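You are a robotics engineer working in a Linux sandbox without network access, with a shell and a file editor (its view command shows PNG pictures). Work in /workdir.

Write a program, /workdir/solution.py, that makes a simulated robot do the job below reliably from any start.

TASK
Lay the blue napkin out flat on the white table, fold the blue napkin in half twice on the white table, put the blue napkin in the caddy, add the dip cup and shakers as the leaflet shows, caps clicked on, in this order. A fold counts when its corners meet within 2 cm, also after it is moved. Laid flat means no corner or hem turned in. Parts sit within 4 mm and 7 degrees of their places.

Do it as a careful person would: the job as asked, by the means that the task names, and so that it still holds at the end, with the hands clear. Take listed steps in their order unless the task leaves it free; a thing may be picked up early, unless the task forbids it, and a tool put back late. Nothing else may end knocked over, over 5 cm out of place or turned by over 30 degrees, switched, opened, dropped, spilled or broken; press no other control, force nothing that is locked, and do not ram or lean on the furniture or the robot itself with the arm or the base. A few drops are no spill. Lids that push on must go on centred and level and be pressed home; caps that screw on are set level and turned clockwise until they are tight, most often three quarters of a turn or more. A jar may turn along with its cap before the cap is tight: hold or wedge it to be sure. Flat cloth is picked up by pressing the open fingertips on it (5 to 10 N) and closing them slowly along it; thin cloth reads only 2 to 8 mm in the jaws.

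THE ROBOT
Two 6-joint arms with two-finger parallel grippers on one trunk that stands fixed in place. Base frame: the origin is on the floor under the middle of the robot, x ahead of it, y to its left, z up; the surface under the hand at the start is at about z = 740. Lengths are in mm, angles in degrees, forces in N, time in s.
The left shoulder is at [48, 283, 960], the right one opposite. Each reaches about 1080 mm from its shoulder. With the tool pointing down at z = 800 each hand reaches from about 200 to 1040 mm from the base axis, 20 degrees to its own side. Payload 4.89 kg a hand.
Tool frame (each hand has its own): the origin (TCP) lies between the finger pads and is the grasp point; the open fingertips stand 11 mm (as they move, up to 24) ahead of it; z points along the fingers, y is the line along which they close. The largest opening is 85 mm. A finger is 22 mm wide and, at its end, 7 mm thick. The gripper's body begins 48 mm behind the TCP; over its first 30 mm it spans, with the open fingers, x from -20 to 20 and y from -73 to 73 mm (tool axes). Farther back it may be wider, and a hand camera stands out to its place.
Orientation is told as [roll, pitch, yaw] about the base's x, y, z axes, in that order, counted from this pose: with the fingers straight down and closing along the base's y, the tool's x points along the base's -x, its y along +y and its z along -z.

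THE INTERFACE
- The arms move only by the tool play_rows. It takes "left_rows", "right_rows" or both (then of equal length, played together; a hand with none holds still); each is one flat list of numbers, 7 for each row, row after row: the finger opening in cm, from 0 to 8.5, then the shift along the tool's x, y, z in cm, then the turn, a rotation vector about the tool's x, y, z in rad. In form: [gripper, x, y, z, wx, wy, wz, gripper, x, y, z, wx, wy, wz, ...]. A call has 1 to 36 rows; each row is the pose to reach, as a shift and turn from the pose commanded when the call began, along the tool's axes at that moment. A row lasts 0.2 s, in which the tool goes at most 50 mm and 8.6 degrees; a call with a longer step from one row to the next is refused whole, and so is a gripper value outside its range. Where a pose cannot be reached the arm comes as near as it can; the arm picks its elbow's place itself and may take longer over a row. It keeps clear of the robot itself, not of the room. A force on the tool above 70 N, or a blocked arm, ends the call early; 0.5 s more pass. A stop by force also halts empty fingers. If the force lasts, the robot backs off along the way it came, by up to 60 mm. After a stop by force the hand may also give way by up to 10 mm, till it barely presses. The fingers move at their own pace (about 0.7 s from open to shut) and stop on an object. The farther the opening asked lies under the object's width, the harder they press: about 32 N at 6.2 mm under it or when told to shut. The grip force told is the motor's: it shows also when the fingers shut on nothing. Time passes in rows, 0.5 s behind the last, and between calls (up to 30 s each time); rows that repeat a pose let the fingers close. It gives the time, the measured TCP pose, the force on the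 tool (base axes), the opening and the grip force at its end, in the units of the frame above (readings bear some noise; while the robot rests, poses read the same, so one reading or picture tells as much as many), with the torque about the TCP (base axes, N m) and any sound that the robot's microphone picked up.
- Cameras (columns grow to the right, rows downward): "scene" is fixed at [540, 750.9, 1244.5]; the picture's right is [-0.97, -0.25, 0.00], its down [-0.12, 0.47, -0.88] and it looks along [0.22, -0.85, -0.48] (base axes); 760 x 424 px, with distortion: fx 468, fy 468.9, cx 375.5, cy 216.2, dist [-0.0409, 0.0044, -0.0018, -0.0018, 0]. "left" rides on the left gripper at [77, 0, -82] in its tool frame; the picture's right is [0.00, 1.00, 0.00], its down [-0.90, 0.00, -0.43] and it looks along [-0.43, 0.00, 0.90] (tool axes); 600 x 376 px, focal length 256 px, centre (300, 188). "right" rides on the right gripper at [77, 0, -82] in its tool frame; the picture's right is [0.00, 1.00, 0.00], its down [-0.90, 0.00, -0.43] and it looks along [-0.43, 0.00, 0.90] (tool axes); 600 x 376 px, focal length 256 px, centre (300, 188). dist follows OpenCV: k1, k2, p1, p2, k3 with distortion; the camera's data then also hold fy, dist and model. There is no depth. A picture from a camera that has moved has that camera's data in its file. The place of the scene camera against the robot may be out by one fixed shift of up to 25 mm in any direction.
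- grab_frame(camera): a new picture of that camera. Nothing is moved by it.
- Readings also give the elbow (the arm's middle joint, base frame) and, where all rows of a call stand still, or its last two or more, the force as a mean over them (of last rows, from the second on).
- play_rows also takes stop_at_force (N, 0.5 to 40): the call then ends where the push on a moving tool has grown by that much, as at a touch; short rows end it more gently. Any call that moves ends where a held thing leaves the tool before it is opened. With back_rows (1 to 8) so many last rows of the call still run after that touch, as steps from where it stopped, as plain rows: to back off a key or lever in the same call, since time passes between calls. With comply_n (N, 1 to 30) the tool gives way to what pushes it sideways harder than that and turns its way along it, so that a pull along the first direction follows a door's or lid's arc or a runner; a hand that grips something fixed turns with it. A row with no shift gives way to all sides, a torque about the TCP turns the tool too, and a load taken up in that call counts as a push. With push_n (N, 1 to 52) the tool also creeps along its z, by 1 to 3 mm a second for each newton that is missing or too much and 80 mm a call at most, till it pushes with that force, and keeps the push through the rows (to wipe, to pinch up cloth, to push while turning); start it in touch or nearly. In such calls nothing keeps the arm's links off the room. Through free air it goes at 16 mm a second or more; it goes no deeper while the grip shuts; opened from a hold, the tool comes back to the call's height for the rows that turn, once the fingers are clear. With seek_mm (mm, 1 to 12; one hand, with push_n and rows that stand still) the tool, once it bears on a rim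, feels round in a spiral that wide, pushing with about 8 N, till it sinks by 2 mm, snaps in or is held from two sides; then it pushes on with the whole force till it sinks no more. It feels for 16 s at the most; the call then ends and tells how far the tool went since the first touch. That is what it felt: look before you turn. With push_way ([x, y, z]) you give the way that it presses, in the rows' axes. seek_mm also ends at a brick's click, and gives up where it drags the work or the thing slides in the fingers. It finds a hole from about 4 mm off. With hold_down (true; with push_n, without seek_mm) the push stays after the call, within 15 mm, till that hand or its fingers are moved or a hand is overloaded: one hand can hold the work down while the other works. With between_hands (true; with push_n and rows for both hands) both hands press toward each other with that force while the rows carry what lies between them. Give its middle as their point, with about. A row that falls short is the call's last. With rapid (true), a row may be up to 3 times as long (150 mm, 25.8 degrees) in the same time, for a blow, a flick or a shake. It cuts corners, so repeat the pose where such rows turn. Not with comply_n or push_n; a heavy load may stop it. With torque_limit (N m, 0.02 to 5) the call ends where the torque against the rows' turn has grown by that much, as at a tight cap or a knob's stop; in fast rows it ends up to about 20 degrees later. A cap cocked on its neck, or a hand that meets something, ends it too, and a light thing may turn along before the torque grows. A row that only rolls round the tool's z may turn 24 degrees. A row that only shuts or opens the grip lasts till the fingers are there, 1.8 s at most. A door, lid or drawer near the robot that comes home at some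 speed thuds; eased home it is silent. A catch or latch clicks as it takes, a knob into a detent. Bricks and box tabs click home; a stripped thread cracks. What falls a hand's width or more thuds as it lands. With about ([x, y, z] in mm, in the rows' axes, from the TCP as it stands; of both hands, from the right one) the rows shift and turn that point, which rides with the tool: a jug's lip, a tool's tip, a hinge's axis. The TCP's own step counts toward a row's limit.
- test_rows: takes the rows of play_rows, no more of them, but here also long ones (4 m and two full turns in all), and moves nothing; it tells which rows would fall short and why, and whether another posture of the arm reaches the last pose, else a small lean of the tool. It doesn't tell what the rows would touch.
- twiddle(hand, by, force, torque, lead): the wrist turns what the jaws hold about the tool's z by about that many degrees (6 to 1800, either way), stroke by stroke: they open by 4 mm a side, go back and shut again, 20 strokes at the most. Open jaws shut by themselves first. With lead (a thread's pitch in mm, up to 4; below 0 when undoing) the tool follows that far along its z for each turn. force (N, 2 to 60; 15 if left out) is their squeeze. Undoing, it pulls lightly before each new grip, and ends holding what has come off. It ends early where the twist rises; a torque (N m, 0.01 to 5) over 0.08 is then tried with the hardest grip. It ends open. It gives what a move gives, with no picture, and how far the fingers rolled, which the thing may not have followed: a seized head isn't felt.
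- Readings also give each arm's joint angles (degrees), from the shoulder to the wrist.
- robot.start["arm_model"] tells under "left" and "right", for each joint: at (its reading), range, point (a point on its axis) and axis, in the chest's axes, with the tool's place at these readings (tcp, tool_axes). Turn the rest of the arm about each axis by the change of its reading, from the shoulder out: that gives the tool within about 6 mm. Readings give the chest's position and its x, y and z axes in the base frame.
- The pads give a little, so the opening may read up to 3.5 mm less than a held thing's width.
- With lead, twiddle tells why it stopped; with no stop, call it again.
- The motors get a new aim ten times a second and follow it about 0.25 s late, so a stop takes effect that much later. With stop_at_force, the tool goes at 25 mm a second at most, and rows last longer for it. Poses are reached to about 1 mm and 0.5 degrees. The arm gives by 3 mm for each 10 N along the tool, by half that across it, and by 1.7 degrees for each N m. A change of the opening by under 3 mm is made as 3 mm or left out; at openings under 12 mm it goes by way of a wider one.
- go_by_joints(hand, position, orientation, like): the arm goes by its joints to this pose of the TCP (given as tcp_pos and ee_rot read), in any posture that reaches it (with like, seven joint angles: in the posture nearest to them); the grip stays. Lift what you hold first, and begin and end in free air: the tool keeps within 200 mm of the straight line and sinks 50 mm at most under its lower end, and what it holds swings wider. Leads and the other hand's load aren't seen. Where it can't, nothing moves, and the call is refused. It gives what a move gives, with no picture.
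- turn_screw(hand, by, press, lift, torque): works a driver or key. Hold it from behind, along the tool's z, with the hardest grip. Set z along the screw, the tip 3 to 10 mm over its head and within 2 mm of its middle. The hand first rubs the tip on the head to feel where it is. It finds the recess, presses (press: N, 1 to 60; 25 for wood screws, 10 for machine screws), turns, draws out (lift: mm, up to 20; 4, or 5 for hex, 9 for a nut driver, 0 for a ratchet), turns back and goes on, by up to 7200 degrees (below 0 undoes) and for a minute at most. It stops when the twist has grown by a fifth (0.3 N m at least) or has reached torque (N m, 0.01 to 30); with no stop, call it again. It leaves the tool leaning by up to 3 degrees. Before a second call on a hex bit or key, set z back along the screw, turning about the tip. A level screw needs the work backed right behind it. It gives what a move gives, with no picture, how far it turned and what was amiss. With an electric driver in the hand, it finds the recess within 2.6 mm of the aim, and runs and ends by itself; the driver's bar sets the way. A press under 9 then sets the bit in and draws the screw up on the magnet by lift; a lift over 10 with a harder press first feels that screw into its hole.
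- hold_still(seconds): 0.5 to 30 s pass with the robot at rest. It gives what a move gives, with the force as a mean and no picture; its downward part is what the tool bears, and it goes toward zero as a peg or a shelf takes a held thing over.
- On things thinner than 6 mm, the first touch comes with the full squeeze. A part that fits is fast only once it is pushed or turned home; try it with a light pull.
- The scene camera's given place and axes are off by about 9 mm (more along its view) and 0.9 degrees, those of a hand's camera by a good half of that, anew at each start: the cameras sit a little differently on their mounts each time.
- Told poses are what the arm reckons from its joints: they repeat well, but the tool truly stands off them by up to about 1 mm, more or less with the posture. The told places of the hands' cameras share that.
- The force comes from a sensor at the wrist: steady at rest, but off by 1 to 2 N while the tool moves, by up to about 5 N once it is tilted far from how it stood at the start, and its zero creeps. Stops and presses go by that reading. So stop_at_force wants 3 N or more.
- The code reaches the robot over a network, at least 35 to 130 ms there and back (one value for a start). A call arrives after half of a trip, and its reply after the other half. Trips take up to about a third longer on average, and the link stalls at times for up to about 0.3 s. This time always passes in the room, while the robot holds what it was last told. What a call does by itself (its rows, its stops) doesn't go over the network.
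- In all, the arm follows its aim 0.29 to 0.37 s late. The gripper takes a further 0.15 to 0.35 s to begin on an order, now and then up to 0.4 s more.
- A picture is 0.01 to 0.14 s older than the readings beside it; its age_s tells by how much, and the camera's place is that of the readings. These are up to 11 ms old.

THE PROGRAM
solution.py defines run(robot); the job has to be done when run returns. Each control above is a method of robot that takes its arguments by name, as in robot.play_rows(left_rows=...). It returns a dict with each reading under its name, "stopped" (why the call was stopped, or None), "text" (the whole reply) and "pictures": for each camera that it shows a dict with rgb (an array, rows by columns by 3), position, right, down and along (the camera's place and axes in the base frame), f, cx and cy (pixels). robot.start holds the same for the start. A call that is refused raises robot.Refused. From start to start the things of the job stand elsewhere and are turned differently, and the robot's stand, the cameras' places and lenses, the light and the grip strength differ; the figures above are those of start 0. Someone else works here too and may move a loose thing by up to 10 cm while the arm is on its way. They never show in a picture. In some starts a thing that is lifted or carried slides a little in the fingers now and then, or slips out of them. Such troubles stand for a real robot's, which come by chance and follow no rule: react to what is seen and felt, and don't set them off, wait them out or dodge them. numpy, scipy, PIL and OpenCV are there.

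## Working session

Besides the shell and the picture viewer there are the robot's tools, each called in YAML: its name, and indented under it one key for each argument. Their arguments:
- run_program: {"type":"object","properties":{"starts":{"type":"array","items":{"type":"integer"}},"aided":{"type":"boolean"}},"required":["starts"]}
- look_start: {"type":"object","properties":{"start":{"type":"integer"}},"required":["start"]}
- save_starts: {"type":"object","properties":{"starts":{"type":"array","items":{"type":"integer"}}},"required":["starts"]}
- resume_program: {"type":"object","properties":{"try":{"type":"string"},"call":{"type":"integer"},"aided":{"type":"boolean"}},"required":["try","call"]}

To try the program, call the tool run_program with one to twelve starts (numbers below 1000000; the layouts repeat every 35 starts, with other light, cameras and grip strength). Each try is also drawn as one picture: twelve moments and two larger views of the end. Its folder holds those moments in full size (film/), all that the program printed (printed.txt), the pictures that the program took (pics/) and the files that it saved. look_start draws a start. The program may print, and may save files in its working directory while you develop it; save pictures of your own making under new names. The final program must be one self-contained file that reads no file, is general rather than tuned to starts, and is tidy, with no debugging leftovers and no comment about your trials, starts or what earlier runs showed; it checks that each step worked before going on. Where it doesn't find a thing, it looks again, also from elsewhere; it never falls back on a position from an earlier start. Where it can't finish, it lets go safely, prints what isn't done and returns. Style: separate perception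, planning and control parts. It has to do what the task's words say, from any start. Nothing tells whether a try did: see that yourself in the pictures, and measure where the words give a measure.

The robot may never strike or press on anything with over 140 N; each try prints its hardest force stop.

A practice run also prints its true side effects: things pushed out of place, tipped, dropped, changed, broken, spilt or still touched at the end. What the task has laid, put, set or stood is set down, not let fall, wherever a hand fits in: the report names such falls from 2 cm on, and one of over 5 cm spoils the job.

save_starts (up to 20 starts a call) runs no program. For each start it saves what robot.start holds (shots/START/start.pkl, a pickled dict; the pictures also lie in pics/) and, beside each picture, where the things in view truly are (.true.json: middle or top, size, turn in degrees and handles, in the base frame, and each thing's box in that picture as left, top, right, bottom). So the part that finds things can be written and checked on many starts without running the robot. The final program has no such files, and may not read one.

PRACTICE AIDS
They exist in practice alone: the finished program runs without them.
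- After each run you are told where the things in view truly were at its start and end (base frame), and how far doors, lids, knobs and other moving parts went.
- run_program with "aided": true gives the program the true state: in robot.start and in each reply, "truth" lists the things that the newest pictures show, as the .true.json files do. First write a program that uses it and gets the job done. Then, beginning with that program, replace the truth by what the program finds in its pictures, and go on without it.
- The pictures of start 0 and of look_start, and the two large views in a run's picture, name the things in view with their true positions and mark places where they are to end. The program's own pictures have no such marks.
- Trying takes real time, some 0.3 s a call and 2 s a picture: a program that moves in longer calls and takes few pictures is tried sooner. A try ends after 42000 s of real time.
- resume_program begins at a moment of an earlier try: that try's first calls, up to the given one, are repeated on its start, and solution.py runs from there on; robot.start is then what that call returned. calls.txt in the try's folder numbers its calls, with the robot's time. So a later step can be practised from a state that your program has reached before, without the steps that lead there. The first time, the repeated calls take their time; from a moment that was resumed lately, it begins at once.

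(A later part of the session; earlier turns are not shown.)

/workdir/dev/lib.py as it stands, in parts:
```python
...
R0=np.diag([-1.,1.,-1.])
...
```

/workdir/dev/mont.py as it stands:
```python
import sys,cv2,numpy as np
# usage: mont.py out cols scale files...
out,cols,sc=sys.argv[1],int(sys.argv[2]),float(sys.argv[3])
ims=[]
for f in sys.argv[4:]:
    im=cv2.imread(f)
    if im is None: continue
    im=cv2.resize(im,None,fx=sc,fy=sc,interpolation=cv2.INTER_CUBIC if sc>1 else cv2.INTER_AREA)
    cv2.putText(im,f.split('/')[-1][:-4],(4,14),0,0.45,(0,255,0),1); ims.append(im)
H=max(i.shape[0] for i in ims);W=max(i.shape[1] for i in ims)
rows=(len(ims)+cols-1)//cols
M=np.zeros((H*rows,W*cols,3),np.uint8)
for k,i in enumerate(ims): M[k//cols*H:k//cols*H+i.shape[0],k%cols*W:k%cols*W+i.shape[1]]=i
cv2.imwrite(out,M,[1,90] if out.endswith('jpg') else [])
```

View /workdir/dev/a.jpg

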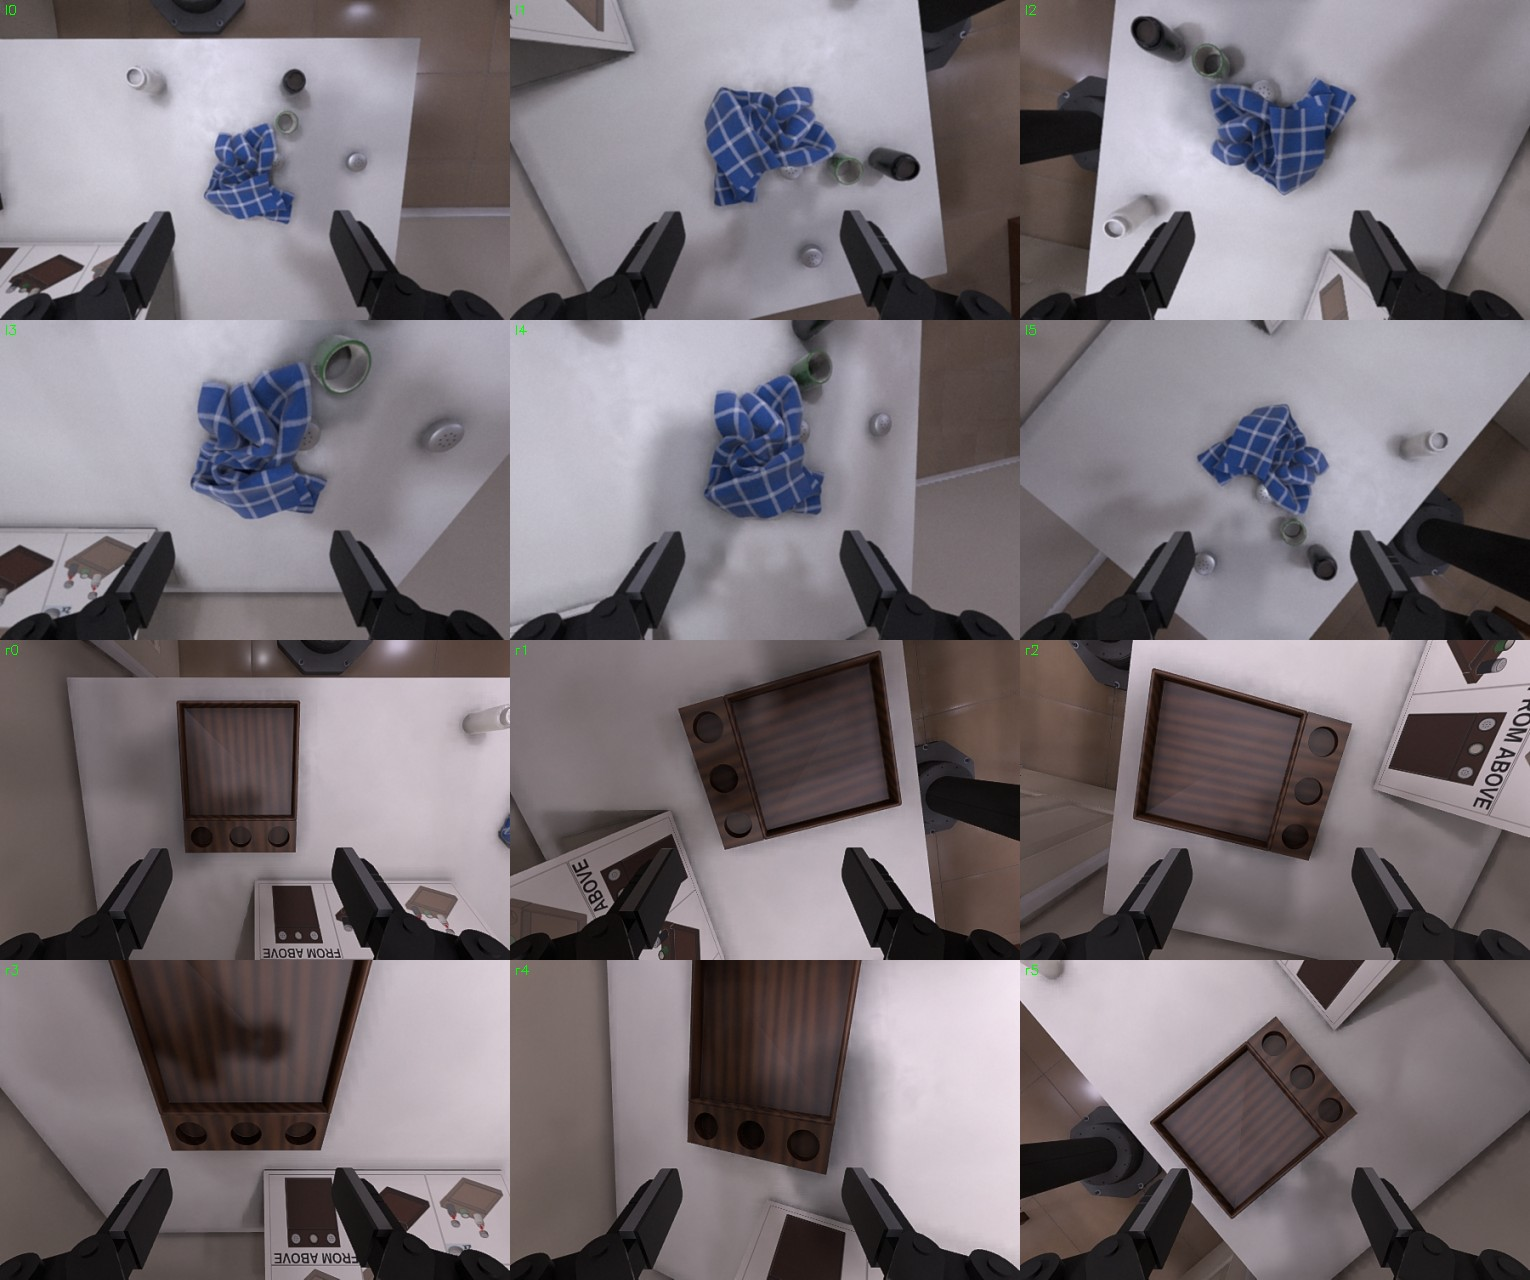

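```bash
cd /workdir; mkdir -p src; cat > dev/cal.py <<'EOF'
import numpy as np, cv2, pickle, glob, time, itertools
from scipy.spatial.transform import Rotation
from scipy.optimize import least_squares
class View:
    def __init__(s,pic,mount=np.zeros(6)):
        s.rgb=pic['rgb']; s.f=pic['f']; s.c=np.array([pic['cx'],pic['cy']])
        s.p0=np.array(pic['position'],float); s.R0=np.array([pic['right'],pic['down'],pic['along']],float).T
        s.truth=pic.get('truth'); s.set(mount)
    def set(s,m):
        s.p=s.p0+s.R0@m[:3]; s.R=s.R0@Rotation.from_rotvec(np.radians(m[3:])).as_matrix()
    def project(s,P):
        q=(np.asarray(P,float)-s.p)@s.R; return s.c+s.f*q[...,:2]/np.maximum(q[...,2:],1)
    def rays(s,uv):
        d=np.concatenate([(uv-s.c)/s.f,np.ones((len(uv),1))],1)@s.R.T; return d/np.linalg.norm(d,axis=1,keepdims=True)
def fmask():
    m=np.full((376,600),255,np.uint8); 
    cv2.fillPoly(m,[np.array([(60,376),(60,340),(150,290),(175,232),(222,232),(222,376)]),np.array([(540,376),(540,340),(450,290),(425,232),(378,232),(378,376)])],0); return m
def calib(V):
    sift=cv2.SIFT_create(contrastThreshold=0.015); F=[]
    for v in V:
        k,d=sift.detectAndCompute(cv2.cvtColor(v.rgb,cv2.COLOR_RGB2GRAY),fmask()); F.append((np.array([q.pt for q in k])-0.25+OFF,d))
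    def gap(i,j,a,b):
        ra,rb=V[i].rays(a),V[j].rays(b); n=np.cross(ra,rb); s=np.linalg.norm(n,axis=1)+1e-9; base=V[j].p-V[i].p
        t=np.einsum('ij,ij->i',np.cross(base,rb),n)/s**2
        return n@base/s*V[i].f/np.maximum(t,100),V[i].p[2]+ra[:,2]*t
    M=[]
    for i,j in itertools.combinations(range(len(V)),2):
        m=[a for a,b in cv2.BFMatcher().knnMatch(F[i][1],F[j][1],2) if a.distance<0.8*b.distance]
        if not m: continue
        a=F[i][0][[q.queryIdx for q in m]]; b=F[j][0][[q.trainIdx for q in m]]
        g,z=gap(i,j,a,b); ok=(abs(g)<25)&(z>700)&(z<1020)
        M.append((i,j,a[ok],b[ok]))
    def res(x):
        for v in V: v.set(x)
        return np.concatenate([gap(*m)[0] for m in M]+[x/[6,6,6,1,1,1]*0.5])
    x=np.zeros(6)
    for sc in(4,1.5,0.6): r=least_squares(res,x,loss='cauchy',f_scale=sc); x=r.x
    e=res(x); cov=np.linalg.inv(r.jac.T@r.jac)*0.25
    return x,len(e),(abs(e)<1).sum(),np.median(abs(e)),np.sqrt(np.diag(cov))
OFF=0
if __name__=='__main__':
    np.set_printoptions(precision=2,suppress=True,linewidth=200)
    for d in sorted(glob.glob('runs/023*')):
        for h in 'lr':
            V=[View(pickle.load(open(f'{d}/{h}{i}.pkl','rb'))) for i in range(6)]
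            t=time.time(); r=calib(V); print(d[5:],h,*r[:3],'%.2f'%r[3],r[4],'%.1fs'%(time.time()-t))
    p=pickle.load(open(f'{d}/l0.pkl','rb')); print({k:v for k,v in p.items() if k not in('rgb','truth')})
EOF
python3 dev/cal.py
```

```text
023_start1 l [ 6.28 -1.79  8.01 -0.45  0.04 -0.11] 1058 811 0.34 [0.23 0.33 0.99 0.04 0.04 0.07] 0.5s
023_start1 r [-0.86 -0.77 -5.32 -0.24  0.6  -1.13] 200 137 0.37 [0.32 0.56 2.16 0.07 0.05 0.19] 0.6s
023_start13 l [ 5.71 -3.24 -6.19 -0.12  0.26 -0.08] 747 584 0.36 [0.32 0.37 1.16 0.05 0.05 0.08] 0.4s
023_start13 r [ 3.94  0.14  1.13 -0.1  -0.32 -0.4 ] 407 274 0.31 [0.2  0.24 0.81 0.04 0.03 0.16] 0.5s
023_start14 l [-2.68 -3.25  7.19 -0.59  0.4  -0.07] 901 699 0.34 [0.16 0.16 0.71 0.02 0.03 0.05] 0.5s
023_start14 r [-0.96  3.54 -4.88 -0.   -0.34  0.05] 389 256 0.45 [0.28 0.33 0.9  0.04 0.05 0.1 ] 0.4s
023_start19 l [-2.55  4.32 -2.92  0.1  -0.03  0.01] 989 817 0.25 [0.23 0.33 0.86 0.04 0.04 0.06] 0.5s
023_start19 r [ -0.37   4.11 -12.65   0.55   0.95  -0.97] 368 216 0.73 [0.16 0.16 1.19 0.02 0.04 0.15] 0.5s
023_start2 l [ 2.98  0.8  -7.72  0.06 -0.31  0.38] 1071 882 0.29 [0.26 0.33 1.07 0.04 0.04 0.07] 0.5s
023_start2 r [  1.26  -0.05 -12.67   0.26   0.58  -0.79] 353 205 0.66 [0.17 0.29 0.92 0.04 0.04 0.1 ] 0.4s
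023_start24 l [-3.56  2.1   1.86 -0.42  0.6  -0.15] 614 480 0.25 [0.34 0.44 1.15 0.06 0.05 0.1 ] 0.4s
023_start24 r [-0.02 -2.89 10.02 -0.24 -0.31  0.04] 227 129 0.82 [0.28 0.58 1.56 0.09 0.05 0.14] 0.4s
023_start3 l [-0.07 -2.79  0.64  0.39  0.04 -0.27] 746 576 0.26 [0.24 0.37 0.92 0.05 0.04 0.07] 0.4s
023_start3 r [ 2.48  2.23 -1.38 -0.06 -0.06 -0.33] 761 526 0.24 [0.29 0.25 0.91 0.03 0.05 0.09] 0.5s
023_start4 l [ 1.76 -4.57 -0.53 -0.05  0.19  0.14] 958 733 0.30 [0.23 0.36 0.79 0.05 0.04 0.08] 0.5s
023_start4 r [ 0.15 -1.98 -1.02 -0.11  0.63 -0.36] 272 177 0.35 [0.21 0.23 1.5  0.03 0.04 0.18] 0.5s
023_start5 l [-0.59  1.69 -3.04  0.1   0.32  0.05] 907 728 0.29 [0.19 0.38 0.8  0.06 0.03 0.06] 0.4s
023_start5 r [ 5.21  2.21 -0.43  0.62  0.67 -0.22] 862 626 0.23 [0.32 0.31 1.07 0.04 0.06 0.12] 0.6s
023_start7 l [-0.87 -3.07  2.44  0.42 -0.1  -0.2 ] 857 705 0.28 [0.24 0.37 0.98 0.05 0.04 0.06] 0.4s
023_start7 r [-2.64  1.75 -3.39 -0.08 -0.29 -0.61] 150 77 0.94 [0.18 0.72 3.01 0.09 0.05 0.18] 0.4s
023_start8 l [ 2.73 -0.84  3.72 -0.53  0.37  0.51] 765 596 0.32 [0.3  0.44 0.91 0.06 0.05 0.07] 0.6s
023_start8 r [-1.    1.71  1.12  0.23 -0.16 -0.05] 265 168 0.44 [0.26 0.53 2.16 0.07 0.05 0.11] 0.3s
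023_start9 l [-0.66  1.16  1.88 -0.   -0.36 -0.49] 1213 1036 0.21 [0.21 0.28 0.76 0.04 0.03 0.05] 0.4s
023_start9 r [ 2.73 -2.44 -8.02  0.36  0.44 -0.43] 1065 816 0.28 [0.22 0.24 0.98 0.03 0.04 0.1 ] 0.4s
{'position': array([ 659.3,  260.1, 1168.1]), 'right': array([0., 1., 0.]), 'down': array([ 0.99, -0.  ,  0.16]), 'along': array([ 0.16,  0.  , -0.99]), 'f': 255.5, 'cx': 300.0, 'cy': 188.0, 'age_s': 0.028}
```

```bash
cd /workdir; cat > dev/t.py <<'EOF'
import sys; sys.path.insert(0,'dev')
from cal import *
ims=[]
for s in (9,3):
    V=[View(pickle.load(open(f'runs/023_start{s}/l{i}.pkl','rb'))) for i in range(6)]; x=calib(V)[0]
    W=[View(pickle.load(open(f,'rb')),x) for f in sorted(glob.glob(f'runs/007_start{s}/part*.pkl'))]
    T=[t for t in V[0].truth if t['name'] in('salt shaker','pepper shaker','dip cup','shaker cap')]
    if s==9: print(T, W[0].p, W[0].R[:,2])
    row=[]
    for t in T:
        v=min(W,key=lambda v:np.linalg.norm(v.project(t['centre'])-[300,170])); c=v.project(t['centre']).astype(int)
        im=cv2.getRectSubPix(v.rgb,(120,120),tuple(map(float,c))); row.append(cv2.resize(im,None,fx=3.2,fy=3.2,interpolation=cv2.INTER_CUBIC))
    ims.append(np.hstack(row))
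cv2.imwrite('dev/a.jpg',np.vstack(ims)[...,::-1])
EOF
python3 dev/t.py; python3 dev/mont.py dev/b.jpg 2 1.5 runs/007_start9/{wells,caddy}.png
```

```text
[{'name': 'salt shaker', 'centre': [578.0, 218.0, 775.0], 'size': [40.0, 40.0, 70.0], 'yaw': 131.0, 'tilt': 0, 'foot_top_z': [740.0, 810.0]}, {'name': 'pepper shaker', 'centre': [590.0, 370.0, 775.0], 'size': [40.0, 40.0, 70.0], 'yaw': -38.0, 'tilt': 0, 'foot_top_z': [740.0, 810.0]}, {'name': 'dip cup', 'centre': [658.0, 217.0, 762.0], 'size': [40.0, 40.0, 44.0], 'yaw': 77.0, 'tilt': 0, 'foot_top_z': [740.0, 784.0]}, {'name': 'shaker cap', 'centre': [680.0, 24.0, 748.0], 'size': [39.0, 39.0, 16.0], 'yaw': 15.0, 'tilt': 0, 'foot_top_z': [740.0, 756.0]}, {'name': 'shaker cap', 'centre': [698.0, 353.0, 748.0], 'size': [39.0, 39.0, 16.0], 'yaw': 104.0, 'tilt': 0, 'foot_top_z': [740.0, 756.0]}] [502.24831733 216.33978852 964.89707774] [ 0.42669391 -0.00661996 -0.90433098]
```

View /workdir/dev/a.jpg

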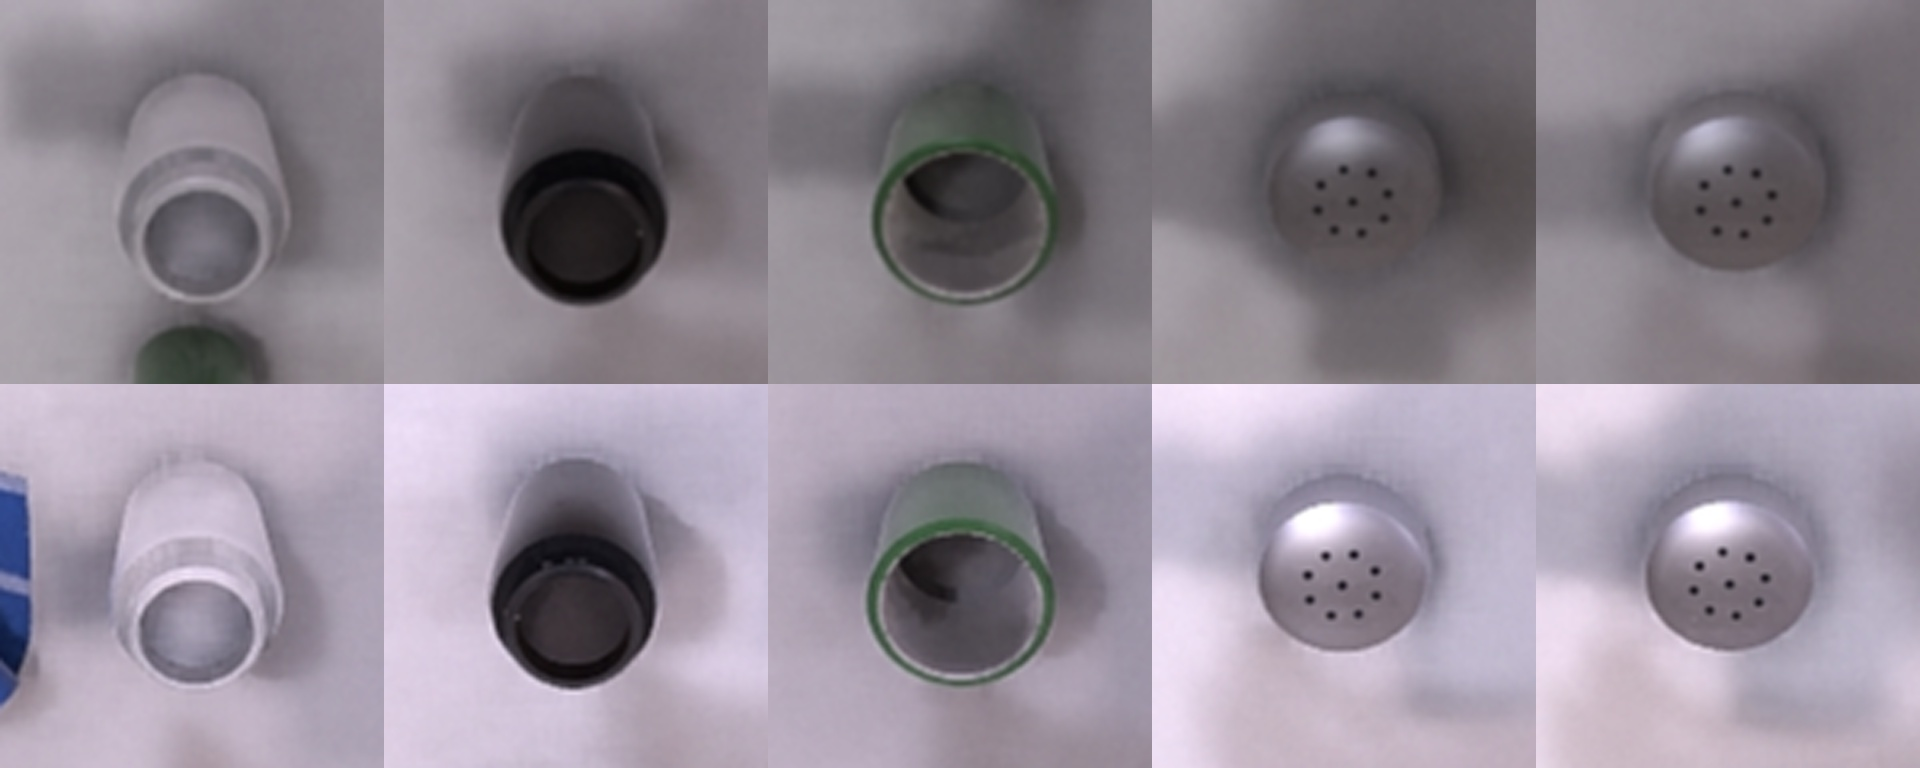

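View /workdir/dev/b.jpg

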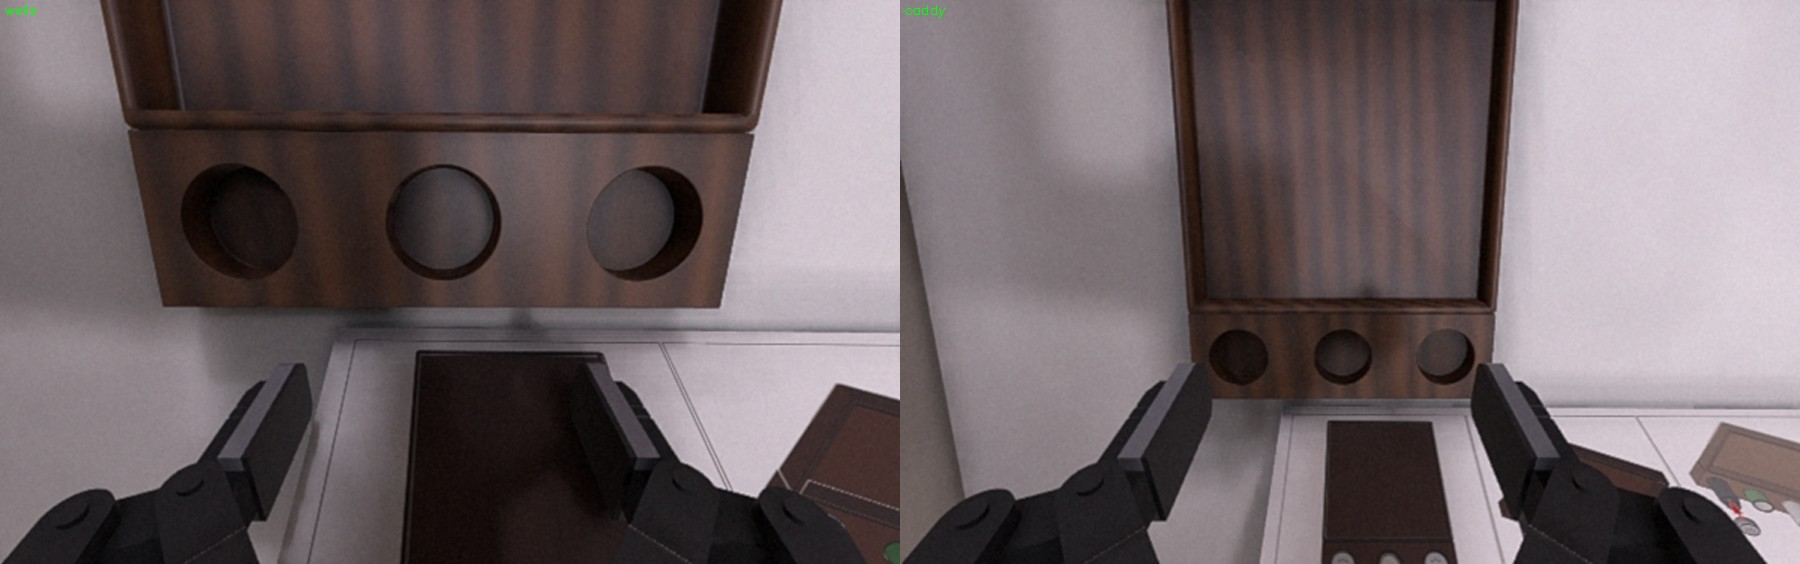

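```bash
cd /workdir && ls && ls dev runs | head -150 && cat dev/lib.py
```

```text
__pycache__
dev
pics
runs
shots
solution.py
src
start0
dev:
a.jpg
b.jpg
cal.py
e1.py
e2.py
e3.py
e4.py
e5.py
e6.py
e7.py
f1.py
f10.py
f11.py
f12.py
f2.py
f3.py
f4.py
f5.py
f6.py
f7.py
f8.py
f9.py
g1.py
leaf.py
leaf2.py
lib.py
mont.py
sheet.py
sheet_left_0.jpg
sheet_left_1.jpg
sheet_left_2.jpg
sheet_right_0.jpg
sheet_right_1.jpg
sheet_right_2.jpg
sheet_scene_0.jpg
sheet_scene_1.jpg
sheet_scene_2.jpg
t.py
top.py

runs:
002_start1
004_start0
005_start0
006_start10
006_start16
006_start18
006_start22
007_start1
007_start13
007_start14
007_start19
007_start2
007_start24
007_start3
007_start4
007_start5
007_start7
007_start8
007_start9
008_start1
008_start10
008_start13
008_start3
008_start4
008_start8
009_start1
009_start10
009_start13
009_start3
009_start4
009_start8
010_start1
010_start13
010_start17
010_start18
010_start20
010_start22
010_start25
010_start4
011_start18
012_start18
013_start18
014_start18
015_start18
016_start18
017_start18
018_start18
019_start18
020_start18
021_start18
022_start18
023_start1
023_start13
023_start14
023_start19
023_start2
023_start24
023_start3
023_start4
023_start5
023_start7
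023_start8
023_start9
import numpy as np, cv2, time, pickle, json
from scipy.spatial.transform import Rotation as Rot
_log=None
def log(*a):
    global _log
    _log=_log or open('log.txt','a')
    print(*a,file=_log); _log.flush()
R0=np.diag([-1.,1.,-1.])
def ori(roll=0,pitch=0,yaw=0):
    return Rot.from_euler('xyz',[roll,pitch,yaw],degrees=True).as_matrix()@R0
def rpy(R): return Rot.from_matrix(R@R0.T).as_euler('xyz',degrees=True)
A=lambda *a: np.array(a,float)
class Bot:
    def __init__(s,robot):
        s.r=robot; s.last=robot.start; s.n=0
        s.grip={h:min(85.,robot.start[h+'_grip_width']) if robot.start[h+'_finger_force']<5 else 0. for h in('left','right')}
    def pos(s,h): return np.array(s.last[h+'_tcp_pos'],float)
    def rot(s,h): return ori(*s.last[h+'_ee_rot'])
    def force(s,h): return np.array(s.last[h+'_wrist_force'],float)
    def width(s,h): return s.last[h+'_grip_width']
    def upd(s,rep):
        s.last={**s.last,**rep}
        for k in rep['text'].split('\n'):
            if not k.startswith(('left_','right_','chest','clock','left joints','right joints','truth')): log('   note:',k[:260])
        return rep
    def play(s,paths,**kw):
        """paths: hand -> list of (pos,R,grip) absolute; chunked"""
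        n=max(len(p) for p in paths.values())
        paths={h:p+[p[-1]]*(n-len(p)) for h,p in paths.items()}
        ref={h:(s.pos(h),s.rot(h)) for h in paths}
        for i in range(0,n,36):
            a={}
            for h,p in paths.items():
                p0,Rr=ref[h]; rows=[]
                for q,R,g in p[i:i+36]:
                    rows+=[float(np.clip(g,0,85))/10,*(Rr.T@(q-p0)/10),*Rot.from_matrix(Rr.T@R).as_rotvec()]
                    s.grip[h]=g
                ref[h]=(q,R)
                a[h+'_rows']=[float(x) for x in rows]
            rep=s.upd(s.r.play_rows(**a,**kw))
            if rep['stopped']:
                break
        return rep
    def line(s,h,way,step=45.,ang=8.,n=None):
        p,R,g=s.pos(h),s.rot(h),s.grip[h]; out=[]
        for j,w in enumerate(way):
            q=p if w[0] is None else np.array(w[0],float); Q=R if len(w)<2 or w[1] is None else w[1]; G=g if len(w)<3 or w[2] is None else w[2]
            rv=Rot.from_matrix(R.T@Q).as_rotvec()
            k=int(max((n[j] if isinstance(n,list) else n) or 1,np.ceil(np.linalg.norm(q-p)/step),np.ceil(np.degrees(np.linalg.norm(rv))/ang)))
            for i in range(1,k+1):
                t=i/k; out.append((p+(q-p)*t,R@Rot.from_rotvec(rv*t).as_matrix(),g+(G-g)*t))
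            p,R,g=q,Q,G
        return out
    def go(s,h,*way,step=45.,n=None,**kw):
        return s.play({h:s.line(h,way,step,n=n)},**kw)
    def go2(s,l,r,step=45.,n=None,**kw):
        if len(l)==len(r):
            n=[max(a,c,n or 1) for a,c in zip(s.counts('left',l,step),s.counts('right',r,step))]
        return s.play({'left':s.line('left',l,step,n=n),'right':s.line('right',r,step,n=n)},**kw)
    def counts(s,h,way,step):
        return np.diff([0]+[len(s.line(h,way[:i+1],step)) for i in range(len(way))])
    def shot(s,cam,name=None):
        rep=s.r.grab_frame(camera=cam); pic=rep['pictures'][cam]
        s.n+=1; name=name or f's{s.n:03d}_{cam}'
        cv2.imwrite(name+'.png',pic['rgb'][:,:,::-1]); pickle.dump({**pic,'truth':rep.get('truth')},open(name+'.pkl','wb'))
        if rep.get('truth') is not None: s.truth=rep['truth']
        return pic
    def show(s,h,tag=''):
        L=s.last; log(tag,h,'t',L['clock'],'p',L[h+'_tcp_pos'],'r',L[h+'_ee_rot'],'F',L[h+'_wrist_force'],'w',L[h+'_grip_width'],'gf',L[h+'_finger_force'])
def nap(b):
    for t in b.truth:
        if t['name']=='blue napkin': return t
def look(b,cam,name=None):
    pic=b.shot(cam,name); t=nap(b) if getattr(b,'truth',None) else None
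    log(name,'clock',b.last['clock'],'real %.0f'%(time.time()-T0),t and {k:t[k] for k in('own_corners','lies_open','top_z')}); return pic
T0=time.time()

def pinch(b,T,w=30,F=7,z0=790,seq=None,above=60):
    """T: hand -> (xy,R)"""
    b.play({h:b.line(h,[((*xy,z0+above),R,w),((*xy,z0),R,w)]) for h,(xy,R) in T.items()})
    for h,(xy,R) in T.items():
        b.go(h,((*xy,750),R),stop_at_force=4); b.show(h,'touch')
    seq=seq or [w,w,w*.75,w*.5,0,0]
    rows=[]
    for g in seq: rows+=[g/10,0,0,0,0,0,0]
    b.upd(b.r.play_rows(**{h+'_rows':rows for h in T},push_n=F))
    for h in T: b.grip[h]=0; b.show(h,'pinched')
def cam_pose(xyz,pitch=25.5,yaw=0):
    R=ori(0,pitch,yaw); return np.array(xyz,float)-R@A(77,0,-82),R
def proj(pic,P):
    P=np.asarray(P,float)-pic['position']; x=P@pic['right'];y=P@pic['down'];z=P@pic['along']
    x=x/z;y=y/z
    if 'dist' in pic:
        k1,k2,p1,p2,k3=pic['dist'];r=x*x+y*y;d=1+k1*r+k2*r*r
        x,y=x*d+2*p1*x*y+p2*(r+2*x*x),y*d+p1*(r+2*y*y)+2*p2*x*y
    return np.stack([pic['cx']+pic['f']*x,pic['cy']+pic.get('fy',pic['f'])*y],-1)
def stretch(h,p,R):
    """distance shoulder -> wrist1 in the arm's plane (max 815)"""
    sg=1 if h=='left' else -1
    z=R[:,2]; W=np.array(p,float)-242*z-A(60,420*sg,960)
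    d=np.hypot(W[0],W[1]); th=np.arctan2(W[1],W[0])+sg*np.arcsin(127/d)
    rad=A(np.cos(th),np.sin(th),0); n=A(-np.sin(th),np.cos(th),0)
    a=np.cross(z,n); a/=np.linalg.norm(a)
    C=W-100*a
    return np.hypot(C@rad,C[2])
def lean(h,p,deg,yaw=0):
    """tool tilted so that it points away from its shoulder"""
    sg=1 if h=='left' else -1
    th=np.arctan2(p[1]-420*sg,p[0]-60); n=A(-np.sin(th),np.cos(th),0)
    return Rot.from_rotvec(-n*np.radians(deg)).as_matrix()@ori(0,0,yaw)
def thing(b,name,key='centre'):
    return [t for t in b.truth if t['name']==name and key in t]
unit=lambda v: np.array(v,float)/np.linalg.norm(v)
def park_aided(b):
    ty=thing(b,'white table','top')[0]['top'][1]
    P=[dict(t) for t in b.truth if t['name'] in('salt shaker','shaker cap','pepper shaker','dip cup')]
    m=np.array(nap(b)['centre'][:2])
    for t in sorted(P,key=lambda t:t['centre'][1]):
        c=np.array(t['centre'][:2])
        if c[1]>ty+320: continue
        O=[np.array(o['centre'][:2]) for o in P if o is not t]
        best=None
        for x in range(550,900,10):
            for y in np.arange(ty+370,ty+585,10):
                q=A(x,y); s=min([np.linalg.norm(q-o) for o in O]+[np.linalg.norm(q-m)-90,105])-0.01*np.linalg.norm(q-c)
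                if best is None or s>best[0]: best=(s,q)
        q=best[1]
        def yaw_at(c):
            return max(range(-90,91,10),key=lambda a:min([np.linalg.norm(c+s*45*A(-np.sin(np.radians(a)),np.cos(np.radians(a)))-o) for o in O for s in(-1,1)]+[60])-abs(a)*.01)
        R=ori(0,0,yaw_at(c)); z=max(766,t['foot_top_z'][1]-22); R2=ori(0,0,yaw_at(q))
        b.go('left',((*c,900),R,62),((*c,z),R,62),(None,None,36),(None,None,36),(None,None,36))
        b.go('left',((*c,z+85),),((*q,z+85),R2),((*q,z+10),),((*q,z),),(None,None,None),(None,None,60),(None,None,60),((*q,880),))
        t['centre']=[*q,0]
    return ty
GX=(960,440); 
def topview(pic,ty,z=742):
    X,Y=np.meshgrid(np.arange(1060,440,-1.),np.arange(ty+450,ty-260,-1.),indexing='ij')
    q=proj(pic,np.stack([X,Y,X*0+z],-1)).astype(np.float32)
    return cv2.remap(pic['rgb'],q[...,0],q[...,1],cv2.INTER_CUBIC)
def outline(pic,ty,z=742):
    im=cv2.GaussianBlur(topview(pic,ty,z).astype(np.float32),(0,0),1)
    k=(im[...,2]-im[...,0])/(im.sum(2)+30)
    m=(k>0.13).astype(np.uint8)
    m=cv2.morphologyEx(m,cv2.MORPH_CLOSE,cv2.getStructuringElement(cv2.MORPH_ELLIPSE,(11,11)))
    m=cv2.morphologyEx(m,cv2.MORPH_OPEN,np.ones((3,3)))
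    c=max(cv2.findContours(m,cv2.RETR_EXTERNAL,cv2.CHAIN_APPROX_NONE)[0],key=cv2.contourArea)[:,0]
    return np.stack([1060.-c[:,1],ty+450.-c[:,0]],1)
def inward(C,p,r=30):
    n=C[np.linalg.norm(C-p,axis=1)<r]; return unit(n.mean(0)-p)
def yaw_for(d,pref=0):
    """yaw that closes along d, nearest to pref"""
    a=np.degrees(np.arctan2(d[1],d[0]))-90
    return (a-pref+90)%180-90+pref
def pinch(b,T,w=30,F=7,z0=778,seq=None,above=70):
    """T: hand -> (xy,R)"""
    b.play({h:b.line(h,[((*xy,z0+above),R,w),((*xy,z0),R,w)]) for h,(xy,R) in T.items()})
    seq=seq or [w,w*.6,0,0]
    rows=[]
    for g in seq: rows+=[g/10,0,0,0,0,0,0]
    for h,(xy,R) in T.items():
        b.go(h,((*xy,755),R),stop_at_force=5); b.show(h,'touch')
    b.upd(b.r.play_rows(**{h+'_rows':rows for h in T},push_n=F))
    for h in T: b.grip[h]=0; b.show(h,'pinched')

def pinch(b,T,w=30,F=6,z0=774,above=70,nclose=5):
    W=w if isinstance(w,dict) else {h:w for h in T}
    b.play({h:b.line(h,[((*xy,z0+above),R,W[h]),((*xy,z0+10),R),((*xy,z0),R)]) for h,(xy,R) in T.items()})
    f0={h:b.force(h)[2] for h in T}
    b.play({h:b.line(h,[((*xy,758),R)]) for h,(xy,R) in T.items()},stop_at_force=4)
    P={}
    for h,(xy,R) in T.items():
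        w=W[h]
        b.show(h,'touch'); f=b.force(h)[2]-f0[h]; z=b.pos(h)[2]
        if f<1: z=min(z,765)
        z-=(F-f)*0.3
        P[h]=b.line(h,[((*xy,z),R,w),((*xy,z),R,w)])+[(A(*xy,z+1.5*i/nclose),R,w*(1-i/nclose)) for i in range(1,nclose+1)]+[(A(*xy,z+1.5),R,0)]*2
    b.play(P)
    for h in T: b.show(h,'pinched')
def safe(f):
    def run(robot):
        try: f(robot)
        except Exception:
            import traceback; log(traceback.format_exc()); print('EXC')
    return run

def tr(b,tag):
    t=[t for t in (b.last.get('truth') or []) if t['name']=='blue napkin']
    log(tag,'t',b.last['clock'],'real %.0f'%(time.time()-T0),t and {k:t[0][k] for k in('own_corners','lies_open','top_z')})
def pinch(b,T,w=36,F=7,z0=772,above=60,nclose=3,nwait=4):
    b.play({h:b.line(h,[((*xy,z0+above),R,w),((*xy,z0+10),R),((*xy,z0),R)]) for h,(xy,R) in T.items()})
    rows=[]
    for g in [w]*nwait+[w*(1-i/nclose) for i in range(1,nclose+1)]: rows+=[g/10,0,0,0,0,0,0]
    t0=b.last['clock']
    b.upd(b.r.play_rows(**{h+'_rows':rows for h in T},push_n=F))
    for h in T: b.grip[h]=0; b.show(h,'pinched in %.1f'%(b.last['clock']-t0))
def pinch(b,T,w=36,F=7,z0=772,above=60,nclose=3,nwait=4):
    b.play({h:b.line(h,[((*xy,z0+above),R,w),((*xy,z0+10),R),((*xy,z0),R)]) for h,(xy,R) in T.items()})
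    rows=[]
    for i,g in enumerate([w]*nwait+[w*(1-i/nclose) for i in range(1,nclose+1)]+[0,0]): rows+=[g/10,0.002*(i%2),0,0,0,0,0]
    t0=b.last['clock']
    b.upd(b.r.play_rows(**{h+'_rows':rows for h in T},push_n=F))
    for h in T: b.grip[h]=0; b.show(h,'pinched in %.1f'%(b.last['clock']-t0))
def KK(b): return np.array([t for t in b.last['truth'] if t['name']=='blue napkin'][0]['own_corners'])
def epinch(b,T,w=40,deep=32,F=7,z0=772,above=60,nclose=6,nwait=4,share=1.):
    """T: hand -> (edge point, inward normal, R); inner finger stays at `deep` inside the edge"""
    b.play({h:b.line(h,[((*(e+n*(deep-w/2)),z0+above),R,w),((*(e+n*(deep-w/2)),z0+10),R),((*(e+n*(deep-w/2)),z0),R)]) for h,(e,n,R) in T.items()})
    a={}
    for h,(e,n,R) in T.items():
        rows=[]
        for i,g in enumerate([w]*nwait+[w*(1-i/nclose) for i in range(1,nclose+1)]+[0,0]):
            d=R.T@A(*n,0)*(w-max(g,4))/2*share/10
            rows+=[g/10,d[0]+0.002*(i%2),d[1],d[2],0,0,0]
        a[h+'_rows']=[float(x) for x in rows]
    t0=b.last['clock']
    b.upd(b.r.play_rows(**a,push_n=F))
    for h in T: b.grip[h]=0; b.show(h,'pinched in %.1f'%(b.last['clock']-t0))
def spinch(b,T,w=40,F=7,z0=772,above=60,nclose=6,nwait=4):
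    """T: hand -> (xy,R,slide vector)"""
    b.play({h:b.line(h,[((*xy,z0+above),R,w),((*xy,z0+10),R),((*xy,z0),R)]) for h,(xy,R,s) in T.items()})
    a={}
    for h,(xy,R,s) in T.items():
        rows=[]; d=R.T@A(*s,0)/10
        seq=[(w,0)]*nwait+[(w,i/4) for i in(1,2,3,4,4,4)]+[(w*(1-i/nclose),1) for i in range(1,nclose+1)]+[(0,1)]*2
        for i,(g,k) in enumerate(seq): rows+=[g/10,d[0]*k+0.002*(i%2),d[1]*k,0,0,0,0]
        a[h+'_rows']=[float(x) for x in rows]
    t0=b.last['clock']
    b.upd(b.r.play_rows(**a,push_n=F))
    for h in T: b.grip[h]=0; b.show(h,'pinched in %.1f'%(b.last['clock']-t0))
```

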